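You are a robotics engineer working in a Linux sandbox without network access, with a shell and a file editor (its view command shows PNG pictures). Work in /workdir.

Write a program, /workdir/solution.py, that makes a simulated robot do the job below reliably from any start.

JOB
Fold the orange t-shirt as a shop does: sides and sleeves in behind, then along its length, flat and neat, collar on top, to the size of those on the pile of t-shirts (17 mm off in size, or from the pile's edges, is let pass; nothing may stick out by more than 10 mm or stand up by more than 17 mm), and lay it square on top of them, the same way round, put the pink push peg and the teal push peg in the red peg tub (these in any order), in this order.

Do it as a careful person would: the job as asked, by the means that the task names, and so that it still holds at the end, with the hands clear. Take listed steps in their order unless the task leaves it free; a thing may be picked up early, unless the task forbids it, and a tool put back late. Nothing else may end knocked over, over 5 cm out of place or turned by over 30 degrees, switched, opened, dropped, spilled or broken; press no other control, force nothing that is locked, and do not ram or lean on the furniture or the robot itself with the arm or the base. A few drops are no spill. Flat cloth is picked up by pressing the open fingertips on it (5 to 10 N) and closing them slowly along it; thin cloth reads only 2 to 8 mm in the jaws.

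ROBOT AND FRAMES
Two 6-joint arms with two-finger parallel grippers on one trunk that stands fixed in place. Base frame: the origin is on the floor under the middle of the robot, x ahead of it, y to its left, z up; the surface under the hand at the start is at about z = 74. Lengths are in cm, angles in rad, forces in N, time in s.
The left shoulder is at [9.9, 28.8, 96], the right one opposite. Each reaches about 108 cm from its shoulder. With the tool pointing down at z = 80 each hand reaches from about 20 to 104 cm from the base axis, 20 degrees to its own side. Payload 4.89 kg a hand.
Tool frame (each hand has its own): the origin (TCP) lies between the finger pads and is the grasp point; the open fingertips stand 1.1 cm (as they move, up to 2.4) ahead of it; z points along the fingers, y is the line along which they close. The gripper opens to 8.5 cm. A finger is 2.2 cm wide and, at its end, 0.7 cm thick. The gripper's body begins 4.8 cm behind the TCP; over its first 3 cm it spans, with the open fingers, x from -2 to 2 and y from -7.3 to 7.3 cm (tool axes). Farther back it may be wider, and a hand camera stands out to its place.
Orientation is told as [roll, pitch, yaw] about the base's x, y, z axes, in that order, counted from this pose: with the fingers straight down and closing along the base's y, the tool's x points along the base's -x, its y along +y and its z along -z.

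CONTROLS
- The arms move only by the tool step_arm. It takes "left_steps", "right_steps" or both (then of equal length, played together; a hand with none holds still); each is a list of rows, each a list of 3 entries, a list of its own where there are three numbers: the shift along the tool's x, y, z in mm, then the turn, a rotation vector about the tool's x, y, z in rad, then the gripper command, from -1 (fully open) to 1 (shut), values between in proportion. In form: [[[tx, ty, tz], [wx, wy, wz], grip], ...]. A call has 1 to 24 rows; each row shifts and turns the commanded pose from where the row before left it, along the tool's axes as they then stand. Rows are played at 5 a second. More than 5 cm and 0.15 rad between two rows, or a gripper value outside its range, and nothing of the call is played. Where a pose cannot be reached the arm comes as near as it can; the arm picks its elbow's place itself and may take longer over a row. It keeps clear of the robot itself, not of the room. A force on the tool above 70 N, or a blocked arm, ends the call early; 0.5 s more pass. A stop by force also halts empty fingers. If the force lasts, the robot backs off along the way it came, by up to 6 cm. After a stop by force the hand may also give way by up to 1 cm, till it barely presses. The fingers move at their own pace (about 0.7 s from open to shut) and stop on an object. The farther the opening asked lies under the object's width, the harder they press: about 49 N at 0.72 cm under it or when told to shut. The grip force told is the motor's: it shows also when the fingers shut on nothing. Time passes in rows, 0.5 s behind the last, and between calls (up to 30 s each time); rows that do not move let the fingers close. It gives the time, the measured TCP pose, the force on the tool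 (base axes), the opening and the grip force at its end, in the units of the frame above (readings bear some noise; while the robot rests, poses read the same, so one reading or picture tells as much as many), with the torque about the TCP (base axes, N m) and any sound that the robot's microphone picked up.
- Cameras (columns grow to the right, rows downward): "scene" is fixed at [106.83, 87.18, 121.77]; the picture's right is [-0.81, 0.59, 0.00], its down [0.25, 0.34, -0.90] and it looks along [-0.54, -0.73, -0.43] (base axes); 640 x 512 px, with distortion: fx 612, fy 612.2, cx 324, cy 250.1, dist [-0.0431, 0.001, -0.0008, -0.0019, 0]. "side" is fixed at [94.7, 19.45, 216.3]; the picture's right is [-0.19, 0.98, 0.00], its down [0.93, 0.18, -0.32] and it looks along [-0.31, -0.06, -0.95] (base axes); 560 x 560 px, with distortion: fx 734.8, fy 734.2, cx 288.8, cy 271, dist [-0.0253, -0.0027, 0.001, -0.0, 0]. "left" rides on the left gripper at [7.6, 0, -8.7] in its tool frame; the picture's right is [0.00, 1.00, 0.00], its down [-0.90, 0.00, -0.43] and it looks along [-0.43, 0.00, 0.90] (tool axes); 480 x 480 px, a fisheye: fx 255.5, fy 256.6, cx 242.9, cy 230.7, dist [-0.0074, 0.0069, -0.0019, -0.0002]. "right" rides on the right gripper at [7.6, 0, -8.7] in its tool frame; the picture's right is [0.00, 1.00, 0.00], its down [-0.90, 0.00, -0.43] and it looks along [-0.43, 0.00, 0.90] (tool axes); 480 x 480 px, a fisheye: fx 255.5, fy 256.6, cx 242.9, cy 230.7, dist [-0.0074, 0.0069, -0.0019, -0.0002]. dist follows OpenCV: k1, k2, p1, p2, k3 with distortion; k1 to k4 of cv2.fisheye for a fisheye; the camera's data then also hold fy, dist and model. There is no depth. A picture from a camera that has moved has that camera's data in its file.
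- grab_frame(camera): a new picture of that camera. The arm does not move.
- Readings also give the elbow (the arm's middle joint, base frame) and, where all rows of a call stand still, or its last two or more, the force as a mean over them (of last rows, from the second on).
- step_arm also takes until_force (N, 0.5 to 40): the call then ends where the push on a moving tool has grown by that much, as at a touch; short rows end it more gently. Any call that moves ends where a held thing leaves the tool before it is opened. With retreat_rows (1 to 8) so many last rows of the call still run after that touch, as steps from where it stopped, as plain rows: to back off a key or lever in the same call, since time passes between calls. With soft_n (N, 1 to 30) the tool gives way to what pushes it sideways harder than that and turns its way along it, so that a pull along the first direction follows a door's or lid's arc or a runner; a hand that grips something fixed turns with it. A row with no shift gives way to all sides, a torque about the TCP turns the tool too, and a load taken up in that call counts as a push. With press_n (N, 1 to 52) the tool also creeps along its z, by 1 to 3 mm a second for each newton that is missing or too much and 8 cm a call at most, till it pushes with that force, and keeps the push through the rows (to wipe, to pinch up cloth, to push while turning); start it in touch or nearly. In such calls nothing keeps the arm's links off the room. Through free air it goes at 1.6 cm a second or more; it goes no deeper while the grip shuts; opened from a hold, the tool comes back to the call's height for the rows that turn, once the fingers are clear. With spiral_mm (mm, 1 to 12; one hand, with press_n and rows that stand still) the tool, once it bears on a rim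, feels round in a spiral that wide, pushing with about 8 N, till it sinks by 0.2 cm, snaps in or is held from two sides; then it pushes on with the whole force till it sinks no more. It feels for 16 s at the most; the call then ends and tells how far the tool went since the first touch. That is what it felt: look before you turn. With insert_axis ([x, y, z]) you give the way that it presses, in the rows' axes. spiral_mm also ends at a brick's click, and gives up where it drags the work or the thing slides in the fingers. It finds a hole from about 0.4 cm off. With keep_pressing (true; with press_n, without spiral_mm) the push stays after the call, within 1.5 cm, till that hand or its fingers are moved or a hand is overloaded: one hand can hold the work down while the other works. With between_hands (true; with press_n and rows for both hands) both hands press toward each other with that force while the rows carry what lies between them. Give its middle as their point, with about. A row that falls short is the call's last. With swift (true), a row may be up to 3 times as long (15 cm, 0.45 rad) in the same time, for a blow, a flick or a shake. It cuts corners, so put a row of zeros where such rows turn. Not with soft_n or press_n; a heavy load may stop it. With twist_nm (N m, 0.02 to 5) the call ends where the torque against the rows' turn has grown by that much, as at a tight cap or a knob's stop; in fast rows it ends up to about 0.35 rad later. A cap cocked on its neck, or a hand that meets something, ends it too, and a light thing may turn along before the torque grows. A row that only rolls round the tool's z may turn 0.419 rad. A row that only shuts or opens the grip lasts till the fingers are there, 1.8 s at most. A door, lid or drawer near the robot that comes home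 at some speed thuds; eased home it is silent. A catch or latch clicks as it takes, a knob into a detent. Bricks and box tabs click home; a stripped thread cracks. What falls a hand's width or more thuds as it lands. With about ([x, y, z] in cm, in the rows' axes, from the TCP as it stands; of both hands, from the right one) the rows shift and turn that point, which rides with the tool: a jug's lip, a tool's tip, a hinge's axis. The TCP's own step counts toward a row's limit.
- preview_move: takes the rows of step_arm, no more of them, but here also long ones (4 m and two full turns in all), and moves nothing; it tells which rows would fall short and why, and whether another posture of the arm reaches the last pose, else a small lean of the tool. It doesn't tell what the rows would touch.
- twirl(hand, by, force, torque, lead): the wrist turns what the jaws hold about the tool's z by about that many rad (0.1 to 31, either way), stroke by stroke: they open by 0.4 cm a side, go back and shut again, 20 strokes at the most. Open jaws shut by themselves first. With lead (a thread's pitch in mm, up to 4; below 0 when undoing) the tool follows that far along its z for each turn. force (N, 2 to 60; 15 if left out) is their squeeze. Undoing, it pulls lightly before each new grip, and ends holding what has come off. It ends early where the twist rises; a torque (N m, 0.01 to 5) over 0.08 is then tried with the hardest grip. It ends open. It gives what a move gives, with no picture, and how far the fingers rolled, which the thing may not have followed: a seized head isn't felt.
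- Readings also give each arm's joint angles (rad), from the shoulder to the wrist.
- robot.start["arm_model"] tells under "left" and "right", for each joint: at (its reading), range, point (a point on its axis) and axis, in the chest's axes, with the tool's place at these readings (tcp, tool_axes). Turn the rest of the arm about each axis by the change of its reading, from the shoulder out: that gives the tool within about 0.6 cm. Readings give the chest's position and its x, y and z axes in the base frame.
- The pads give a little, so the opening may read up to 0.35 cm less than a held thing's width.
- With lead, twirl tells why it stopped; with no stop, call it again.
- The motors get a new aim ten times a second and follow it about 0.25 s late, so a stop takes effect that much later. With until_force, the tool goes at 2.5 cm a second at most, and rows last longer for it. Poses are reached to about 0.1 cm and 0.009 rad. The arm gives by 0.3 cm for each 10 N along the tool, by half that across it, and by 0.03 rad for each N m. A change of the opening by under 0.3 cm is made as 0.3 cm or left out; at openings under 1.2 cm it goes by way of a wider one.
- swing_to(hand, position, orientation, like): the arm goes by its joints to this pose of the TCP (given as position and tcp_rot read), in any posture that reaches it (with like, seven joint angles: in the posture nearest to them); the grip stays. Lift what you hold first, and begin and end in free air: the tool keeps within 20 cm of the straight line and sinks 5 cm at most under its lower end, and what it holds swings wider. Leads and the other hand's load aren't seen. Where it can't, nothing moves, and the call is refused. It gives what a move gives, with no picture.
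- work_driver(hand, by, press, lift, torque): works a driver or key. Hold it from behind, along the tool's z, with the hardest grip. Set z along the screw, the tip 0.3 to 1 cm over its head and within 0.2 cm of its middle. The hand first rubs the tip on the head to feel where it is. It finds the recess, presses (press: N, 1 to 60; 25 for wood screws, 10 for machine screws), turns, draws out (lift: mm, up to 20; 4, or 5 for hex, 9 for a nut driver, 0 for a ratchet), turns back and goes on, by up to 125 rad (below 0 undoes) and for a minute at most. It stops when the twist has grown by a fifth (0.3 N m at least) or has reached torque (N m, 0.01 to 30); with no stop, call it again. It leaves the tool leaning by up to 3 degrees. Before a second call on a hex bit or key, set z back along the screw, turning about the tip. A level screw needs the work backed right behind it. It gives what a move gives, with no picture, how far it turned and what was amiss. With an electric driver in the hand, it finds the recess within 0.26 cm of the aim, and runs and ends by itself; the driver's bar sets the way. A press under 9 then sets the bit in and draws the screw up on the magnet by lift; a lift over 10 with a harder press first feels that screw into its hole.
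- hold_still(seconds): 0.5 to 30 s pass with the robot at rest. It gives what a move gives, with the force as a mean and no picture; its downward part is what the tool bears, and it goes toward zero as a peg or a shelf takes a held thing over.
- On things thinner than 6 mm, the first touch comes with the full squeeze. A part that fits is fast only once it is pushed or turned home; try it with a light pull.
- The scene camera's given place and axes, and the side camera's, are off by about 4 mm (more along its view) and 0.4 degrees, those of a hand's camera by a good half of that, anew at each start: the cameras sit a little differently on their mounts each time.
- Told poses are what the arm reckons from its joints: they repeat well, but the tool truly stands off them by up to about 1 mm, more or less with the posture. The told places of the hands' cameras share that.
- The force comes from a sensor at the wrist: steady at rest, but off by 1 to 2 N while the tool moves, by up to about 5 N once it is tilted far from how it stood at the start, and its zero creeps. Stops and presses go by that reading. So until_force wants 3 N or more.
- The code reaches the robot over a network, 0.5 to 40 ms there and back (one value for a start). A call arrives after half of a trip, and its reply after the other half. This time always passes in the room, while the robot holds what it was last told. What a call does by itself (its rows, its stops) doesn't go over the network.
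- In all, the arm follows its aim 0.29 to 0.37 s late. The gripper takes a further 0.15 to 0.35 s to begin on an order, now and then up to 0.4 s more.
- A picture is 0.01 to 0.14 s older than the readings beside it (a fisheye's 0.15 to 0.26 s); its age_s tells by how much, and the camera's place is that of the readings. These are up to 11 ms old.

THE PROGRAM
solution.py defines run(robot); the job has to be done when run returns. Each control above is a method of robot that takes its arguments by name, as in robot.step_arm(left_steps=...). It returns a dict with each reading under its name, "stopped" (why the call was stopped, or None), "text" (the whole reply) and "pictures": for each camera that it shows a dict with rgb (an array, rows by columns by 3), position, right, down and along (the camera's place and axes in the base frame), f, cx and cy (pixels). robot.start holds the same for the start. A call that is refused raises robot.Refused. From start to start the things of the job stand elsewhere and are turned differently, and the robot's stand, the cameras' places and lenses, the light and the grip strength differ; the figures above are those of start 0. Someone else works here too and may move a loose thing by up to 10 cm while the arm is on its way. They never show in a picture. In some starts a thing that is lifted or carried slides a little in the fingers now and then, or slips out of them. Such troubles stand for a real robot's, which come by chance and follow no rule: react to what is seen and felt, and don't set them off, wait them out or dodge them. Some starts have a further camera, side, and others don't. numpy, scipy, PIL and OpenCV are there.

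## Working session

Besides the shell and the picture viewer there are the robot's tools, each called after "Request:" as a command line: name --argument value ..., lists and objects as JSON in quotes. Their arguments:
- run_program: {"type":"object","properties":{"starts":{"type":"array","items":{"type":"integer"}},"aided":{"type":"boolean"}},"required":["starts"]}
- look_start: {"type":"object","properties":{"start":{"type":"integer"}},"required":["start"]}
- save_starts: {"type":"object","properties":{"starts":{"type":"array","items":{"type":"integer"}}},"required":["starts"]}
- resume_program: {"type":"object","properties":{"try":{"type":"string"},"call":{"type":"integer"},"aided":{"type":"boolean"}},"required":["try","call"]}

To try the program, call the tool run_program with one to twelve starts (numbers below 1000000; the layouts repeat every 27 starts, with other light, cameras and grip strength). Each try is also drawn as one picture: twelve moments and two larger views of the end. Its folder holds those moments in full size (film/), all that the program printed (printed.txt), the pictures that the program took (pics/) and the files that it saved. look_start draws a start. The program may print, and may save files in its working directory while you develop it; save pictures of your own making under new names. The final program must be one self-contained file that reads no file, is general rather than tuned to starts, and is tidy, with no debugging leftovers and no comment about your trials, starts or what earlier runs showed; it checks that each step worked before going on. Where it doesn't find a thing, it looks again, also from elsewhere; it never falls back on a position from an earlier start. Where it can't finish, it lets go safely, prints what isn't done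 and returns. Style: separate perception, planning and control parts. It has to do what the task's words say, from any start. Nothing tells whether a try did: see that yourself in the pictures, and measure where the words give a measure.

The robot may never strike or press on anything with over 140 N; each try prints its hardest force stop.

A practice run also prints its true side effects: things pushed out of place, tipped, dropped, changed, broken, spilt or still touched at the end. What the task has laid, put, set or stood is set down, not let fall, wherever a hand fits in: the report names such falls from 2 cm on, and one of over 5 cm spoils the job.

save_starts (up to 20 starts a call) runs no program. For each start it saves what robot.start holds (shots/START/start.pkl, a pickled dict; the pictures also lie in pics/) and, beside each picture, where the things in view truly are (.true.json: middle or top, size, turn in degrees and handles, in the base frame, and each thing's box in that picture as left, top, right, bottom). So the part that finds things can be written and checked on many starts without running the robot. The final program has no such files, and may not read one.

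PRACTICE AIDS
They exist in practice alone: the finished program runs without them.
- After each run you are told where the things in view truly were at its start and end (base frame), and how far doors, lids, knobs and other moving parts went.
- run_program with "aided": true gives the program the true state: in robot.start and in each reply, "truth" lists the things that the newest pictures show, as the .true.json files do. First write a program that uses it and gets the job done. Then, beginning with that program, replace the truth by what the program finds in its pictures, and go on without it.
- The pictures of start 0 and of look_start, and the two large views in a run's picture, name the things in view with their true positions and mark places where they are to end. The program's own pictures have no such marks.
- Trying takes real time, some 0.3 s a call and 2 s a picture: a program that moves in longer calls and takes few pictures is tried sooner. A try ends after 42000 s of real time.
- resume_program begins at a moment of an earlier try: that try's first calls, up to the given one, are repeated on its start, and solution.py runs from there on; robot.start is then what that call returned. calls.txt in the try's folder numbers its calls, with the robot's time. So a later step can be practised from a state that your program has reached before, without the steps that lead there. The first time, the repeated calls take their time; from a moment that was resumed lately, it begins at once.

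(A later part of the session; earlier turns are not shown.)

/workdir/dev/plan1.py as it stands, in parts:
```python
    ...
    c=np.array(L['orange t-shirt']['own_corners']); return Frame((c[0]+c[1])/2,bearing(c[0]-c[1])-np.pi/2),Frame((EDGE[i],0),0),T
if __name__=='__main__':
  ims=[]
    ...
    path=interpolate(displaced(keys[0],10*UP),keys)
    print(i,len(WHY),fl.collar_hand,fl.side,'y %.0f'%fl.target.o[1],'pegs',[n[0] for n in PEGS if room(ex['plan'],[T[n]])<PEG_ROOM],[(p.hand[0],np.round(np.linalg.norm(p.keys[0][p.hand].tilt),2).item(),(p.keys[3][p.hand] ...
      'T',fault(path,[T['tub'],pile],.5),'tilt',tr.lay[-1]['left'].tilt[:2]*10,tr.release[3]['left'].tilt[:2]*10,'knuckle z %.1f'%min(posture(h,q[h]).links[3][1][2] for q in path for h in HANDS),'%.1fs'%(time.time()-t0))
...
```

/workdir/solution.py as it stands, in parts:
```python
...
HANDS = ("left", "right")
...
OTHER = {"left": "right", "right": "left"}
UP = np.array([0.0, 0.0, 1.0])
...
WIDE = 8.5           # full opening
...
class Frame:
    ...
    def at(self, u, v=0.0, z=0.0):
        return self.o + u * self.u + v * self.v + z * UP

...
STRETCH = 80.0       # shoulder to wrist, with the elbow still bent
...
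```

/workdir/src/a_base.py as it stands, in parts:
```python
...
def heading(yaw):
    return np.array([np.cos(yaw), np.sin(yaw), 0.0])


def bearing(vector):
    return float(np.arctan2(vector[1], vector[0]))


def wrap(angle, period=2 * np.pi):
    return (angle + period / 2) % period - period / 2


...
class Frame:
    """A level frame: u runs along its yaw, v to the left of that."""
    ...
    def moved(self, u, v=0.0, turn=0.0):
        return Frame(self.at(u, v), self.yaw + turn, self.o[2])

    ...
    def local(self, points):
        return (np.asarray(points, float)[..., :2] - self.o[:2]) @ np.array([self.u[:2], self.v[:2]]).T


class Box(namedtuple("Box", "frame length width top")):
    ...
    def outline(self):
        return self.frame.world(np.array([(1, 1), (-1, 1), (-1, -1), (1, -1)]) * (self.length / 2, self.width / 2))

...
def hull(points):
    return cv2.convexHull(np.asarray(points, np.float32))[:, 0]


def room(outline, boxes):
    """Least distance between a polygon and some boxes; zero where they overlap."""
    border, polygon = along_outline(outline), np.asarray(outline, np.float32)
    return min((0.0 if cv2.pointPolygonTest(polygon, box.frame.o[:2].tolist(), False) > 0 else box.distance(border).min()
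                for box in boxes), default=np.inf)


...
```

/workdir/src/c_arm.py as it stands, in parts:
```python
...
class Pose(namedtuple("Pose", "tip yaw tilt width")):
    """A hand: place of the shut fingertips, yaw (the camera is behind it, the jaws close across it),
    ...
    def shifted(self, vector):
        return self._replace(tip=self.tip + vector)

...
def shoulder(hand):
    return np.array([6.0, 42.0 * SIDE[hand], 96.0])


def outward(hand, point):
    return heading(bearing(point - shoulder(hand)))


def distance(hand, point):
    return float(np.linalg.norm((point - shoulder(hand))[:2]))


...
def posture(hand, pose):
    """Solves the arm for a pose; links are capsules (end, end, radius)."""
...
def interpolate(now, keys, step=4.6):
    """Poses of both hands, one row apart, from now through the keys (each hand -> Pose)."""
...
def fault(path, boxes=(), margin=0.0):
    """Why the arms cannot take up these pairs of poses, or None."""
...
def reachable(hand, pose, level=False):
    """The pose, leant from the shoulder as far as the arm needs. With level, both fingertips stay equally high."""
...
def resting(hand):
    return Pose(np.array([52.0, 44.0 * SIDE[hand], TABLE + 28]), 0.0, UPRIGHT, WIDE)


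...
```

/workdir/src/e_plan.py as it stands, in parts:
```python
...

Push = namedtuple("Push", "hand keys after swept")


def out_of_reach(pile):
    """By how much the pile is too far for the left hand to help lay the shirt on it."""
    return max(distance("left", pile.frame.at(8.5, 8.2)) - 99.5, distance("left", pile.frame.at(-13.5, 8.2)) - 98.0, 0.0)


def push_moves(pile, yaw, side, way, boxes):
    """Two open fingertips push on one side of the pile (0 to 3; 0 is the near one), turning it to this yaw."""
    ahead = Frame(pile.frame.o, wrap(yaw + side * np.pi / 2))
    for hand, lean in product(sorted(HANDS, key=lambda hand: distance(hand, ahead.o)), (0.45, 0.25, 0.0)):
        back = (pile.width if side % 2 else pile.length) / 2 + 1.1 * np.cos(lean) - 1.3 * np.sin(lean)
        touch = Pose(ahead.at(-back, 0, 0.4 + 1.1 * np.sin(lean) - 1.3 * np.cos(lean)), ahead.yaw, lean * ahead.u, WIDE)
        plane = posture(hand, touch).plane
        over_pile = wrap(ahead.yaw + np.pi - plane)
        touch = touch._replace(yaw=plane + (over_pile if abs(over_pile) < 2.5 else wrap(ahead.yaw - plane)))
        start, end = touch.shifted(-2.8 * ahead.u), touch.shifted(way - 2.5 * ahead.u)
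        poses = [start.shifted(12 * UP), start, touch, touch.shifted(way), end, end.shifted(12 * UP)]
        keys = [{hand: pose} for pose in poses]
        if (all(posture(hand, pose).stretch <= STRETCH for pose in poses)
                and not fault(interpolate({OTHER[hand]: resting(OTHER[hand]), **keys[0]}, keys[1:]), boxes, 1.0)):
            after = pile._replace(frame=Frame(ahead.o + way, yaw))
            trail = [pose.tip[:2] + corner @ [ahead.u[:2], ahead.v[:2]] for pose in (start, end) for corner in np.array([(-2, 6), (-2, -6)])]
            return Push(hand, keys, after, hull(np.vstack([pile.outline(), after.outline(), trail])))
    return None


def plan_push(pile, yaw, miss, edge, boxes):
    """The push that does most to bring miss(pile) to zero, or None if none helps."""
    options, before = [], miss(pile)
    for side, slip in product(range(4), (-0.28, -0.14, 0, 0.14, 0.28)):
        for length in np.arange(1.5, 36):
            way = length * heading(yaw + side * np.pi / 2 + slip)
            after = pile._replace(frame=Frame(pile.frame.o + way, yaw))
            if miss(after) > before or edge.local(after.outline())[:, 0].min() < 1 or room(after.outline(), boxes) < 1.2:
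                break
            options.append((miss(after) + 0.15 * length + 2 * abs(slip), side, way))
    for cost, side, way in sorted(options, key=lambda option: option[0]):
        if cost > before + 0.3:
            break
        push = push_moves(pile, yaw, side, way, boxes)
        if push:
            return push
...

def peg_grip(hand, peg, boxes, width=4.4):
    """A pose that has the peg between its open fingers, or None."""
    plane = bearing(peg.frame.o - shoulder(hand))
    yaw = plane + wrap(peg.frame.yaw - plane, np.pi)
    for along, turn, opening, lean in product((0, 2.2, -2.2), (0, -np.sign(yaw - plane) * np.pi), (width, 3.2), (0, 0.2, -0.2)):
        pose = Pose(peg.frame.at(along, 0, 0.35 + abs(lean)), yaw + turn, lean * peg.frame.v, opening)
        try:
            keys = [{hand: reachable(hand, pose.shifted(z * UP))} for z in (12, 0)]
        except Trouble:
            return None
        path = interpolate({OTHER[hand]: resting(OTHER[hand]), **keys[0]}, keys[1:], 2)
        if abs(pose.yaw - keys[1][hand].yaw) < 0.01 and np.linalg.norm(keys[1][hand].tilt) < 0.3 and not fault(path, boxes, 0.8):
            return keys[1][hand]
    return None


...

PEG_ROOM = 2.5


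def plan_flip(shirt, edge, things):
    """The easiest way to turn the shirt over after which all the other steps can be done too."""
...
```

```bash
cd /workdir && for s in 24 14; do grep '^\[' runs/009_start$s/log.txt | python3 -c "
import sys
for l in sys.stdin: print([(t['centre'],t['yaw'],t['tilt']) if t else None for t in eval(l)])"; done; grep -v '^\[' runs/009_start14/log.txt | cut -d'|' -f1,3 | cut -c1-200
```

```text
[([90.6, -50.4, 79.2], -76.0, 0), ([91.1, -49.5, 77.1], -75.0, 0), ([90.7, -50.1, 75.0], -77.0, 0)]
[([90.6, -50.5, 78.9], -76.0, 0), ([91.1, -49.5, 77.1], -75.0, 0), ([90.8, -50.1, 75.0], -77.0, 0)]
[([90.9, -49.8, 78.9], -78.0, 0), ([91.4, -48.7, 77.1], -77.0, 0), ([91.0, -49.4, 75.0], -79.0, 0)]
[([90.8, -47.4, 80.0], -79.0, 8), ([91.3, -46.2, 77.5], -77.0, 7), ([90.8, -46.6, 75.0], -80.0, 0)]
[([91.0, -47.6, 79.2], -79.0, 0), ([91.4, -46.0, 77.1], -78.0, 0), ([90.9, -46.6, 75.0], -80.0, 0)]
[([91.4, -51.3, 79.2], -82.0, 0), ([91.8, -49.7, 77.1], -80.0, 0), ([91.3, -50.0, 75.0], -82.0, 0)]
[([92.1, -54.6, 79.2], -82.0, 0), ([92.5, -53.0, 77.1], -81.0, 0), ([91.9, -53.2, 75.0], -82.0, 0)]
[([92.7, -58.0, 79.2], -82.0, 0), ([93.1, -56.4, 77.1], -81.0, 0), ([92.6, -56.6, 75.0], -82.0, 0)]
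[([92.7, -58.0, 79.2], -82.0, 0), ([93.1, -56.4, 77.1], -81.0, 0), ([92.6, -56.6, 75.0], -82.0, 0)]
[([79.7, -42.1, 79.2], -82.0, 0), ([80.3, -41.0, 77.1], -81.0, 0), ([79.9, -41.7, 75.0], -83.0, 0)]
[([78.9, -39.5, 79.2], -79.0, 0), ([79.4, -38.4, 77.1], -78.0, 0), ([79.1, -39.0, 75.0], -80.0, 0)]
[([78.6, -36.4, 79.2], -78.0, 0), ([79.1, -35.3, 77.1], -77.0, 0), ([78.8, -35.7, 75.0], -80.0, 0)]
[([78.3, -33.3, 79.2], -76.0, 0), ([78.8, -32.3, 77.1], -75.0, 0), ([78.4, -32.4, 75.0], -78.0, 0)]
[([78.3, -33.3, 79.2], -76.0, 0), ([78.8, -32.3, 77.1], -75.0, 0), ([78.4, -32.4, 75.0], -78.0, 0)]
[([78.9, -36.6, 79.2], -77.0, 0), ([79.4, -35.6, 77.1], -76.0, 0), ([79.0, -35.6, 75.0], -79.0, 0)]
[([79.8, -39.9, 79.2], -78.0, 0), ([80.3, -38.8, 77.1], -77.0, 0), ([79.9, -38.8, 75.0], -79.0, 0)]
[([80.5, -43.4, 79.2], -78.0, 0), ([81.0, -42.3, 77.1], -77.0, 0), ([80.6, -42.3, 75.0], -79.0, 0)]
[([80.5, -43.4, 79.2], -78.0, 0), ([81.0, -42.3, 77.1], -77.0, 0), ([80.6, -42.3, 75.0], -79.0, 0)]
 t=2.5  | r [80.0, -41.96, 106.05] [0.004, 0.002, 0.0] F[-0.5, -0.6, 1.4] w8.51 g0
above t=6.2  | r [81.49, -54.98, 76.06] [0.005, 0.445, -1.426] F[-0.3, -1.1, 1.7] w8.51 g0
push t=8.0  | r [80.82, -49.71, 76.14] [-0.002, 0.452, -1.43] F[-0.9, -4.8, 5.7] w8.56 g1
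push t=9.6  | r [80.34, -46.37, 76.11] [-0.007, 0.452, -1.436] F[-0.5, -5.7, 8.3] w8.65 g4
push t=11.1  | r [79.84, -43.09, 76.05] [0.002, 0.45, -1.429] F[-1.0, -6.4, 9.2] w8.60 g1
off t=13.1  | r [80.23, -46.69, 93.61] [0.007, 0.447, -1.431] F[-0.8, -1.0, -0.6] w8.51 g0
 t=15.9  | r [80.06, -41.96, 105.98] [-0.002, 0.005, 0.002] F[-1.2, -1.3, -0.4] w8.51 g0
above t=19.6  | r [75.36, -20.79, 75.94] [0.002, -0.45, -1.328] F[0.3, -0.7, -0.5] w8.51 g0
push t=21.4  | r [76.38, -25.89, 76.15] [0.004, -0.449, -1.326] F[-0.4, 1.5, 0.8] w8.51 g1
push t=23.0  | r [77.35, -29.06, 76.07] [0.004, -0.454, -1.332] F[-0.1, 3.2, 3.3] w8.51 g1
push t=24.6  | r [78.0, -32.48, 75.97] [0.002, -0.447, -1.33] F[-1.0, 2.2, 1.9] w8.51 g1
off t=26.6  | r [77.3, -28.54, 93.88] [-0.007, -0.45, -1.324] F[0.2, -0.4, -0.6] w8.51 g0
 t=29.2  | r [79.97, -41.98, 106.07] [0.006, 0.0, 0.004] F[-0.8, 0.7, 0.5] w8.51 g0
```

```bash
cd /workdir && python3 - <<'EOF'
s=open('src/e_plan.py').read()
a=s.index('def out_of_reach'); b=s.index('def peg_grip')
s=s[:a]+'''def out_of_reach(pile):
    """By how much the pile is too far for the left hand to help lay the shirt on it with ease."""
    return max(distance("left", pile.frame.at(8.5, 8.2)) - 98.5, distance("left", pile.frame.at(-13.5, 8.2)) - 97.0, 0.0)


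def slid(pile, side, length, slip, bend):
    """The pile after a push on one side (0 to 3; 0 is the near one) along an arc that slants and bends to the left."""
    frame = pile.frame
    way = length * heading(frame.yaw + side * np.pi / 2 + slip + bend * length / 2)
    return pile._replace(frame=Frame(frame.o + way, frame.yaw + bend * length))


def push_moves(pile, side, length, slip, bend, boxes):
    """Two open fingertips, leant so as to touch only the lowest shirt, push the pile along an arc."""
    piles = [slid(pile, side, share * length, slip, bend) for share in (0, 0.33, 0.67, 1)]
    frames = [box.frame.moved(0, 0, side * np.pi / 2) for box in piles]
    track = [frames[0].moved(-2.6), *frames, frames[-1].moved(-2.5)]
    half = (pile.width if side % 2 else pile.length) / 2
    for lean, roll, hand in product((0.45, 0.25, 0.1, 0.0), (0.0, 0.13), HANDS[::-1]):
        back, z = half + 1.1 * np.cos(lean) - 1.3 * np.sin(lean), 0.4 + 1.1 * np.sin(lean) - 1.3 * np.cos(lean) + 4.6 * roll
        roll *= np.sign(frames[0].v @ outward(hand, pile.frame.o))
        offset = np.clip(-half * slip - 80 * bend, -1.5, 1.5) - 10 * roll
        plane = bearing(frames[0].at(-back) - shoulder(hand))
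        over_pile = wrap(frames[0].yaw + np.pi - plane)
        yaw = plane + (over_pile if abs(over_pile) < 2.3 else wrap(frames[0].yaw - plane)) - frames[0].yaw
        low = [Pose(frame.at(-back, offset, z), frame.yaw + yaw, lean * frame.u + roll * frame.v, WIDE) for frame in track]
        if any(posture(hand, pose).stretch > STRETCH for pose in low):
            continue
        keys = [{hand: pose} for pose in (reachable(hand, low[0].shifted(12 * UP)), *low, reachable(hand, low[-1].shifted(12 * UP)))]
        if not fault(interpolate({OTHER[hand]: resting(OTHER[hand]), **keys[0]}, keys[1:]), boxes, 1.0):
            trail = [frame.at(-back - 2, offset + v)[:2] for frame in track for v in (6, -6)]
            return Push(hand, keys, piles[-1], hull(np.vstack([*(box.outline() for box in piles), trail])))
    return None


def plan_push(pile, miss, edge, boxes):
    """The push that does most to bring miss(pile) to zero, or None if none helps."""
    options, before = [], miss(pile)
    for side, slip, bend in product(range(4), (-0.28, -0.14, 0, 0.14, 0.28), (-0.012, 0, 0.012)):
        for length in np.arange(1.5, 33):
            after = slid(pile, side, length, slip, bend)
            if miss(after) > before or edge.local(after.outline())[:, 0].min() < 1 or room(after.outline(), boxes) < 1.2:
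                break
            options.append((miss(after) + length * (0.15 + 0.1 * abs(slip) + 5 * abs(bend)), side, length, slip, bend))
    for cost, *arc in sorted(options)[:200]:
        push = cost < before and push_moves(pile, *arc, boxes)
        if push:
            return push
    return None


def plan_fetch(pile, edge, boxes):
    """Up to three pushes that bring the pile into both hands' reach, or None."""
    pushes = []
    while out_of_reach(pile) > SPARE_REACH:
        push = len(pushes) < 3 and plan_push(pile, out_of_reach, edge, boxes)
        if not push:
            return None
        pushes.append(push)
        pile = push.after
    return pushes


'''+s[b:]
s=s.replace('Push = namedtuple','SPARE_REACH = 2.5    # what the left hand can do beyond its easy reach\nPEG_ROOM = 2.5       # between a peg and the shirt\n\nPush = namedtuple').replace('\nPEG_ROOM = 2.5\n\n','\n')
open('src/e_plan.py','w').write(s)
s=open('dev/plan1.py').read()
s=s.replace("(p.keys[3][p.hand].tip-p.keys[2][p.hand].tip)[:2]) for p in P]","(p.keys[5][p.hand].tip-p.keys[2][p.hand].tip)[:2]) for p in P],'turn %.2f'%(pile.frame.yaw-T['pile'].frame.yaw),'back',back(pile,T['pile'],E,[T['tub']])")
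s=s.replace("if __name__","""def back(pile,home,E,boxes):
    miss=lambda b:np.linalg.norm(b.frame.o-home.frame.o)+12*abs(b.frame.yaw-home.frame.yaw); out=[]
    while miss(pile)>3 and len(out)<4:
        p=plan_push(pile,miss,E,boxes)
        if not p: break
        pile=p.after; out.append((p.hand[0],np.round(np.linalg.norm(p.keys[2][p.hand].tilt),2).item(),round(float(miss(pile)),1)))
    return out
if __name__""")
open('dev/plan1.py','w').write(s)
EOF
time python3 dev/plan1.py | sed 's/array//g'
```

```text
0 4 right -1 y 2 pegs [] [] turn 0.00 back [] T None tilt [ 2.1 -2.8] [ 2.3 -3. ] knuckle z 85.9 0.8s
1 9 left 1 y -1 pegs [] [('r', 0.45, ([-2.4, 18.2]))] turn 0.22 back [('r', 0.45, 0.0)] T None tilt [ 1.2 -2.7] [ 2.  -3.3] knuckle z 85.8 1.6s
2 0 left 1 y -0 pegs [] [('r', 0.25, ([-15. ,  12.5]))] turn 0.00 back [('r', 0.45, 0.0)] T None tilt [ 0.3 -3.2] [ 1.  -3.9] knuckle z 86.0 0.6s
3 2 right -1 y 5 pegs [] [('r', 0.08, ([-9.9,  3.4]))] turn 0.00 back [('r', 0.45, 0.0)] T None tilt [ 0.6 -3.1] [ 1.6 -3.9] knuckle z 85.8 0.8s
4 2 left 1 y -5 pegs [] [('r', 0.45, ([ 6. , 32.5]))] turn 0.39 back [('r', 0.47, 0.0)] T None tilt [ 1.4 -2.6] [ 2.2 -3.1] knuckle z 85.8 1.0s
5 1 right -1 y 4 pegs [] [] turn 0.00 back [] T None tilt [ 1.  -1.7] [ 1.  -1.7] knuckle z 85.9 0.5s
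6 0 left 1 y 1 pegs [] [('r', 0.45, ([-1.5,  8.4]))] turn 0.00 back [('r', 0.45, 0.0)] T None tilt [ 1.  -2.7] [ 1.5 -3.3] knuckle z 85.9 0.5s
7 0 left 1 y -0 pegs [] [('r', 0.45, ([-2.9,  8. ]))] turn 0.00 back [('r', 0.45, 0.0)] T None tilt [ 1.5 -2.8] [ 1.9 -3.1] knuckle z 86.0 0.5s
8 0 left 1 y -2 pegs ['t'] [('r', 0.45, ([-4.3, 11.6]))] turn 0.15 back [('r', 0.45, 0.0)] T None tilt [ 1.6 -2.6] [ 2.2 -3.1] knuckle z 85.9 0.6s
9 4 left 1 y -4 pegs ['t'] [('r', 0.45, ([-4.4, 14.9]))] turn 0.00 back [('r', 0.45, 0.0)] T None tilt [ 1.2 -2.8] [ 2.  -3.5] knuckle z 85.8 1.1s
10 3 right -1 y 5 pegs [] [('r', 0.25, ([-9. ,  3.6]))] turn 0.11 back [('r', 0.45, 0.0)] T None tilt [ 0.8 -2.9] [ 1.4 -3.7] knuckle z 85.8 1.1s
11 11 right 1 y -6 pegs [] [('r', 0.45, ([-3.7, 19.1]))] turn 0.00 back [('r', 0.45, 0.0)] T None tilt [ 0.7 -2.9] [ 1.6 -3.7] knuckle z 85.8 2.3s
12 1 right -1 y 2 pegs [] [('r', 0.45, ([-2.5,  7.1]))] turn 0.00 back [('r', 0.45, 0.0)] T None tilt [ 1.4 -2.7] [ 2.3 -3.2] knuckle z 85.9 0.6s
13 4 left 1 y -3 pegs [] [('r', 0.45, ([-3.3,  5.6]))] turn 0.00 back [('r', 0.45, 0.0)] T None tilt [ 1.7 -2.4] [ 2.1 -2.8] knuckle z 85.9 1.0s
14 6 left 1 y -2 pegs ['t'] [('r', 0.45, ([-3.8, 14. ]))] turn 0.00 back [('r', 0.45, 0.0)] T None tilt [ 1.2 -2.8] [ 2.  -3.4] knuckle z 85.9 1.4s
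15 1 right -1 y 2 pegs [] [('r', 0.4, ([-8.4,  1.6]))] turn 0.00 back [('r', 0.45, 0.0)] T None tilt [ 0.6 -3.1] [ 1.3 -3.8] knuckle z 85.9 0.5s
16 0 left 1 y -1 pegs ['t'] [('r', 0.06, ([-11.9,   3.9]))] turn 0.00 back [('r', 0.45, 0.0)] T None tilt [ 0.7 -3.1] [ 1.4 -3.8] knuckle z 85.9 0.5s
17 1 left 1 y 3 pegs ['t'] [('r', 0.45, ([-0.8,  7.5]))] turn 0.00 back [('r', 0.45, 0.0)] T None tilt [ 1.1 -3. ] [ 1.8 -3.6] knuckle z 85.8 0.5s
18 1 left 1 y -3 pegs [] [('r', 0.45, ([-2.6,  9.1]))] turn 0.00 back [('r', 0.45, 0.0)] T None tilt [ 1.1 -2.9] [ 1.6 -3.4] knuckle z 85.9 0.5s
19 2 left 1 y -3 pegs [] [('r', 0.0, ([-10.5,   1. ]))] turn 0.00 back [('r', 0.45, 0.0)] T None tilt [ 1.  -2.9] [ 1.7 -3.6] knuckle z 85.9 0.7s
20 0 left 1 y 4 pegs [] [] turn 0.00 back [] T None tilt [ 1.2 -3.2] [ 2.  -3.9] knuckle z 85.9 0.3s
21 0 left 1 y 5 pegs [] [('r', 0.38, ([-12.7,   4.6]))] turn 0.00 back [('r', 0.45, 0.0)] T None tilt [ 0.3 -3. ] [ 1.1 -4. ] knuckle z 85.9 0.5s
22 2 left 1 y -4 pegs [] [('r', 0.45, ([-5.6,  8.9]))] turn 0.00 back [('r', 0.45, 0.0)] T None tilt [ 1.5 -2.7] [ 2.1 -3.2] knuckle z 85.8 0.7s
23 0 left 1 y 2 pegs ['t'] [('r', 0.2, ([-5.4,  1.3]))] turn 0.00 back [('r', 0.45, 0.0)] T None tilt [ 0.6 -3. ] [ 1.6 -3.8] knuckle z 85.9 0.5s
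24 4 left 1 y -4 pegs [] [('r', 0.16, ([-10.6,  26.5]))] turn 0.00 back [('r', 0.45, 0.0)] T None tilt [ 1.5 -2.7] [ 2.3 -3.2] knuckle z 85.8 1.2s
25 0 left 1 y -0 pegs [] [('r', 0.4, ([-7.1,  2.4]))] turn 0.00 back [('r', 0.45, 0.0)] T None tilt [ 0.7 -3. ] [ 1.4 -3.7] knuckle z 86.0 0.5s
26 0 right -1 y -1 pegs [] [('r', 0.45, ([-3.3, 14.1]))] turn 0.00 back [('r', 0.45, 0.0)] T None tilt [ 1.1 -2.7] [ 1.6 -3.3] knuckle z 85.9 0.6s
real	0m22.520s
user	0m22.424s
sys	0m0.300s
```

```bash
cd /workdir && cat dev/see1.py; sed -n 1,200p dev/kin.py | head -40; grep '^#' runs/013_start5/log.txt | cut -c1-330 | tail -14
```

```text
import sys,glob,time,json; sys.path.insert(0,'/workdir/dev'); import geo
exec(open('/workdir/src/a_base.py').read()+open('/workdir/src/b_see.py').read())
from layouts import layout
from reach1 import EDGE
np.set_printoptions(precision=2,suppress=True)
N={'pile':'folded blue t-shirt','tub':'red peg tub','pink peg':'pink push peg','teal peg':'teal push peg'}
for d in sorted(glob.glob('/workdir/runs/013_*'),key=lambda d:int(d.split('start')[1])):
    i=int(d.split('start')[1]); t0=time.time(); L=lambda tag:[geo.load(f'{d}/x_{tag}_{h}.png') for h in HANDS]
    C=L('S0'); P=[Picture(c) for c in C]; T={t['name']:t for c in C+L('S1') for t in c['truth'] if 'centre' in t}
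    e=table_edge(P); out=f'{i} edge {e.o[0]-EDGE[i%27]:.2f} {np.degrees(e.yaw):.2f}'
    for n,k in KINDS.items():
        b=find_box(P,k,3)
        if b is None or N[n] not in T: out+=f' | {n} {b is not None}'; continue
        t=T[N[n]]; out+=f" | {n[:4]} {b.frame.o[:2]-t['centre'][:2]} {np.degrees(wrap(b.frame.yaw-np.radians(t['yaw']+90*(n=='pile')),np.pi)):.0f}"
    F=Frame(C[0]['frame'][:2],C[0]['frame'][3])
    for PP in (P,[Picture(c) for c in L('S1')]):
        s=find_shirt(cloth_outline(PP,e,.3)); out+=f' | shirt {F.local(s.at(22))-(22,0)} {np.degrees(s.yaw-F.yaw):.2f}'
    print(out,'%.1fs'%(time.time()-t0))
    side=int([l for l in open(d+'/log.txt') if l.startswith('plan')][0].split()[2])
    try:
        C=L('A4'); G=Frame(C[0]['frame'][:2],C[0]['frame'][3]); h=measure_half_folded(cloth_outline([Picture(c) for c in C],e,.4),G,side)
        t=[t for c in C for t in c['truth'] if t['name'][0]=='o'][0]
        print('    half',side,G.local(h.frame.o),'%.1f'%np.degrees(h.frame.yaw-G.yaw),'hem %.1f'%h.hem,'cuff',h.frame.local(h.cuff.o),'%.0f'%np.degrees(wrap(h.cuff.yaw-h.frame.yaw)),'neck',h.frame.local(t['neck']))
        C=L('B4'); s=measure_strip(cloth_outline([Picture(c) for c in C],e,.5),h.frame,36); t=[t for c in C for t in c['truth'] if t['name'][0]=='o'][0]
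        print('    strip',h.frame.local(s.frame.o),'%.1f'%np.degrees(s.frame.yaw-h.frame.yaw),'w',s.width([0,20,40]),'skew %.2f'%s.end(7),'neck',s.frame.local(t['neck']))
        C=L('C4'); p=measure_strip(cloth_outline([Picture(c) for c in C],e,1.2),s.frame.moved(21),16); t=[t for c in C for t in c['truth'] if t['name'][0]=='o'][0]
        print('    packet',s.frame.local(p.frame.o),'%.1f'%np.degrees(p.frame.yaw-s.frame.yaw),'w',p.width([0,20]),'skew %.2f'%p.end(7),'neck',p.frame.local(t['neck']))
    except (Trouble,FileNotFoundError) as x: print('    ',x)
def arm(h,p,R):
    """returns (stretch, q6, capsules)"""
    s=SIDE[h]; B=np.array([6,42*s,96.]); z=R[:,2]; W=p-24.2*z; D=W-B; d=np.hypot(*D[:2])
    a=np.arctan2(D[1],D[0])+s*np.arcsin(min(13.4/d,1)); e=np.array([np.cos(a),np.sin(a),0]); n=np.array([-e[1],e[0],0])
    a5=np.cross(z,n); a5/=np.linalg.norm(a5); W2=W-10*a5; W1=W2+s*12.7*n
    x,y=(W1-B)@e,W1[2]-96; L=np.hypot(x,y); c=np.clip((L*L+42.5**2-39.2**2)/(2*L*42.5),-1,1); t=np.arctan2(y,x)+np.arccos(c)
    E=B+42.5*(np.cos(t)*e+np.sin(t)*UP); S=-s*13.8*n
    q6=s*np.arctan2(R[:,0]@np.cross(z,a5),-R[:,0]@a5)
    caps=[(B+S,E+S,5.6),(E+S,E+s*2*n,6),(E,W1,4.3),(W1+s*3*n,W2,4.2),(W2-4*a5,W,4.2),(W-4*z,p-8*z,4.2),(p-8*z,p+z,2.5),(p-7*z-5*R[:,1],p-7*z+5*R[:,1],2.2),(p-10*z-6*R[:,0],p-9*z+8.5*R[:,0],2.2)]
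    return L,q6,caps
def gap(A,B):
    t=np.linspace(0,1,9)[:,None]
    P=[(np.vstack([a+t*(b-a) for a,b,r in C]),np.repeat([r for _,_,r in C],9)) for C in (A,B)]
    return (np.linalg.norm(P[0][0][:,None]-P[1][0][None],axis=2)-P[0][1][:,None]-P[1][1][None]).min()
# B2 T1862 own [[-0.9, 1.3, 1.3], [0.5, 12.7, 1.4], [36.2, 10.6, 9.7], [33.6, 8.0, 0.7]] cor [[-1.2, -5.6, 1.6], [41.2, -6.9, 0.5], [41.3, 10.9, 0.9], [1.1, 14.7, 0.6]] neck [41.8, 1.2, 0.2] mid [22.2, 3.4, 1.7] top 11.2 0.57 {}
# B3 T2030 own [[-0.9, 1.3, 1.3], [0.7, 9.6, 1.9], [36.2, -1.7, 1.2], [33.6, 8.0, 0.7]] cor [[-1.2, -5.6, 1.6], [41.2, -7.0, 0.5], [42.0, 9.1, 0.3], [2.2, 12.2, 1.2]] neck [41.9, 1.1, 0.2] mid [22.2, 1.7, 0.8] top 3.9 0.5 {}
# B4 T2168 own [[-0.9, 1.3, 1.3], [0.8, 9.5, 2.0], [36.0, -1.3, 2.0], [33.6, 8.0, 0.7]] cor [[-1.2, -5.6, 1.6], [41.2, -7.0, 0.5], [42.0, 9.0, 0.3], [2.2, 12.3, 1.2]] neck [41.9, 1.1, 0.2] mid [22.2, 1.7, 0.8] top 3.7 0.5 {}
# C0 T2188 own [[-1.3, -2.1, 1.3], [-0.1, 6.1, 2.0], [35.7, -2.8, 2.0], [32.8, 6.4, 0.7]] cor [[-1.2, -9.0, 1.6], [41.2, -8.1, 0.5], [41.1, 7.9, 0.3], [1.2, 9.0, 1.2]] neck [41.4, 0.0, 0.2] mid [21.7, -0.4, 0.8] top 3.7 0.5 {}
# C1 T2777 own [[-1.0, -2.6, 1.7], [1.2, 5.8, 0.4], [34.2, -3.2, 2.2], [31.5, 5.9, 0.7]] cor [[-0.3, -8.5, 1.1], [39.7, -8.7, 0.5], [40.0, 7.3, 0.3], [-1.3, 6.0, 0.7]] neck [40.0, -0.6, 0.2] mid [20.5, -0.7, 0.7] top 3.4 0.49 {}
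# C2 T2996 own [[18.3, -2.1, 14.6], [19.4, 6.1, 14.5], [34.2, -3.2, 2.2], [31.5, 5.9, 0.7]] cor [[17.0, -9.2, 2.5], [39.7, -8.7, 0.4], [40.0, 7.3, 0.3], [15.5, 7.2, 3.7]] neck [40.0, -0.6, 0.2] mid [24.7, -0.9, 3.8] top 16.0 0.3 {}
# C3 T3343 own [[35.2, -2.6, 4.6], [35.9, 6.1, 2.2], [34.3, -3.3, 1.0], [31.6, 5.8, 0.5]] cor [[21.3, -9.4, 1.5], [39.8, -8.6, 0.2], [39.9, 7.3, 0.5], [20.4, 6.8, 1.8]] neck [40.0, -0.6, 0.2] mid [29.7, -0.9, 1.4] top 4.6 0.25 {}
# C4 T3459 own [[36.6, -1.7, 4.3], [36.7, 6.1, 3.2], [34.3, -3.3, 1.2], [31.5, 5.9, 0.6]] cor [[21.2, -9.4, 1.4], [39.6, -8.7, 0.5], [40.0, 7.3, 0.3], [20.8, 7.5, 2.6]] neck [40.0, -0.6, 0.2] mid [29.7, -0.8, 1.4] top 4.7 0.25 {}
# T0 T3467 own [[26.1, 55.5, -1.9], [20.1, 50.6, -3.0], [28.8, 54.8, -5.0], [23.5, 46.7, -5.6]] cor [[41.9, 48.8, -4.8], [29.4, 62.4, -5.7], [17.0, 52.2, -5.9], [29.3, 37.5, -3.6]] neck [23.0, 57.4, -6.0] mid [29.8, 49.7, -4.8] top -1.5 0.25 {}
# T1 T4019 own [[25.3, 57.7, -1.7], [20.1, 52.2, -5.4], [28.0, 55.5, -5.1], [23.0, 47.6, -5.7]] cor [[41.2, 49.7, -4.7], [28.2, 63.1, -6.0], [17.4, 55.2, -4.8], [29.5, 38.3, -4.6]] neck [22.3, 58.0, -6.0] mid [29.2, 50.5, -4.9] top -1.6 0.24 {}
# T2 T4324 own [[-9.9, 3.3, -3.1], [-3.4, -6.3, 18.7], [-12.2, -4.7, 6.6], [-3.8, -8.0, 10.9]] cor [[4.7, -11.3, 3.5], [-9.2, 3.3, -2.2], [-12.2, -4.7, 6.6], [-3.1, -16.3, 2.6]] neck [-1.9, -13.0, 11.1] mid [-4.1, -6.6, 4.7] top 20.2 0.13 {}
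# T3 T4469 own [[-1.8, 3.4, -5.1], [16.8, -6.2, 2.1], [4.1, 0.9, 1.2], [9.6, -7.8, 2.0]] cor [[15.5, -12.7, 1.1], [17.1, -4.3, 1.7], [-1.8, 3.4, -5.1], [-5.1, -6.8, 0.5]] neck [10.0, -13.4, -0.2] mid [3.9, -6.7, 1.1] top 4.5 0.21 {}
# T4 T4560 own [[-1.2, 3.4, -5.7], [17.7, -5.4, 0.5], [4.1, 0.8, 1.1], [8.9, -8.0, 2.3]] cor [[18.5, -8.4, 0.8], [12.8, -1.1, 0.3], [-6.9, -0.6, 0.9], [2.5, -15.9, -3.0]] neck [9.1, -13.0, -0.6] mid [3.6, -6.9, 0.9] top 4.7 0.22 {}
# T5 T4570 own [[-1.2, 3.4, -5.7], [17.7, -5.4, 0.5], [4.1, 0.8, 1.1], [8.9, -8.0, 2.3]] cor [[18.5, -8.4, 0.8], [12.8, -1.1, 0.3], [-6.9, -0.6, 0.9], [2.5, -15.9, -3.0]] neck [9.1, -13.0, -0.6] mid [3.6, -6.9, 0.9] top 4.7 0.22 {}
```

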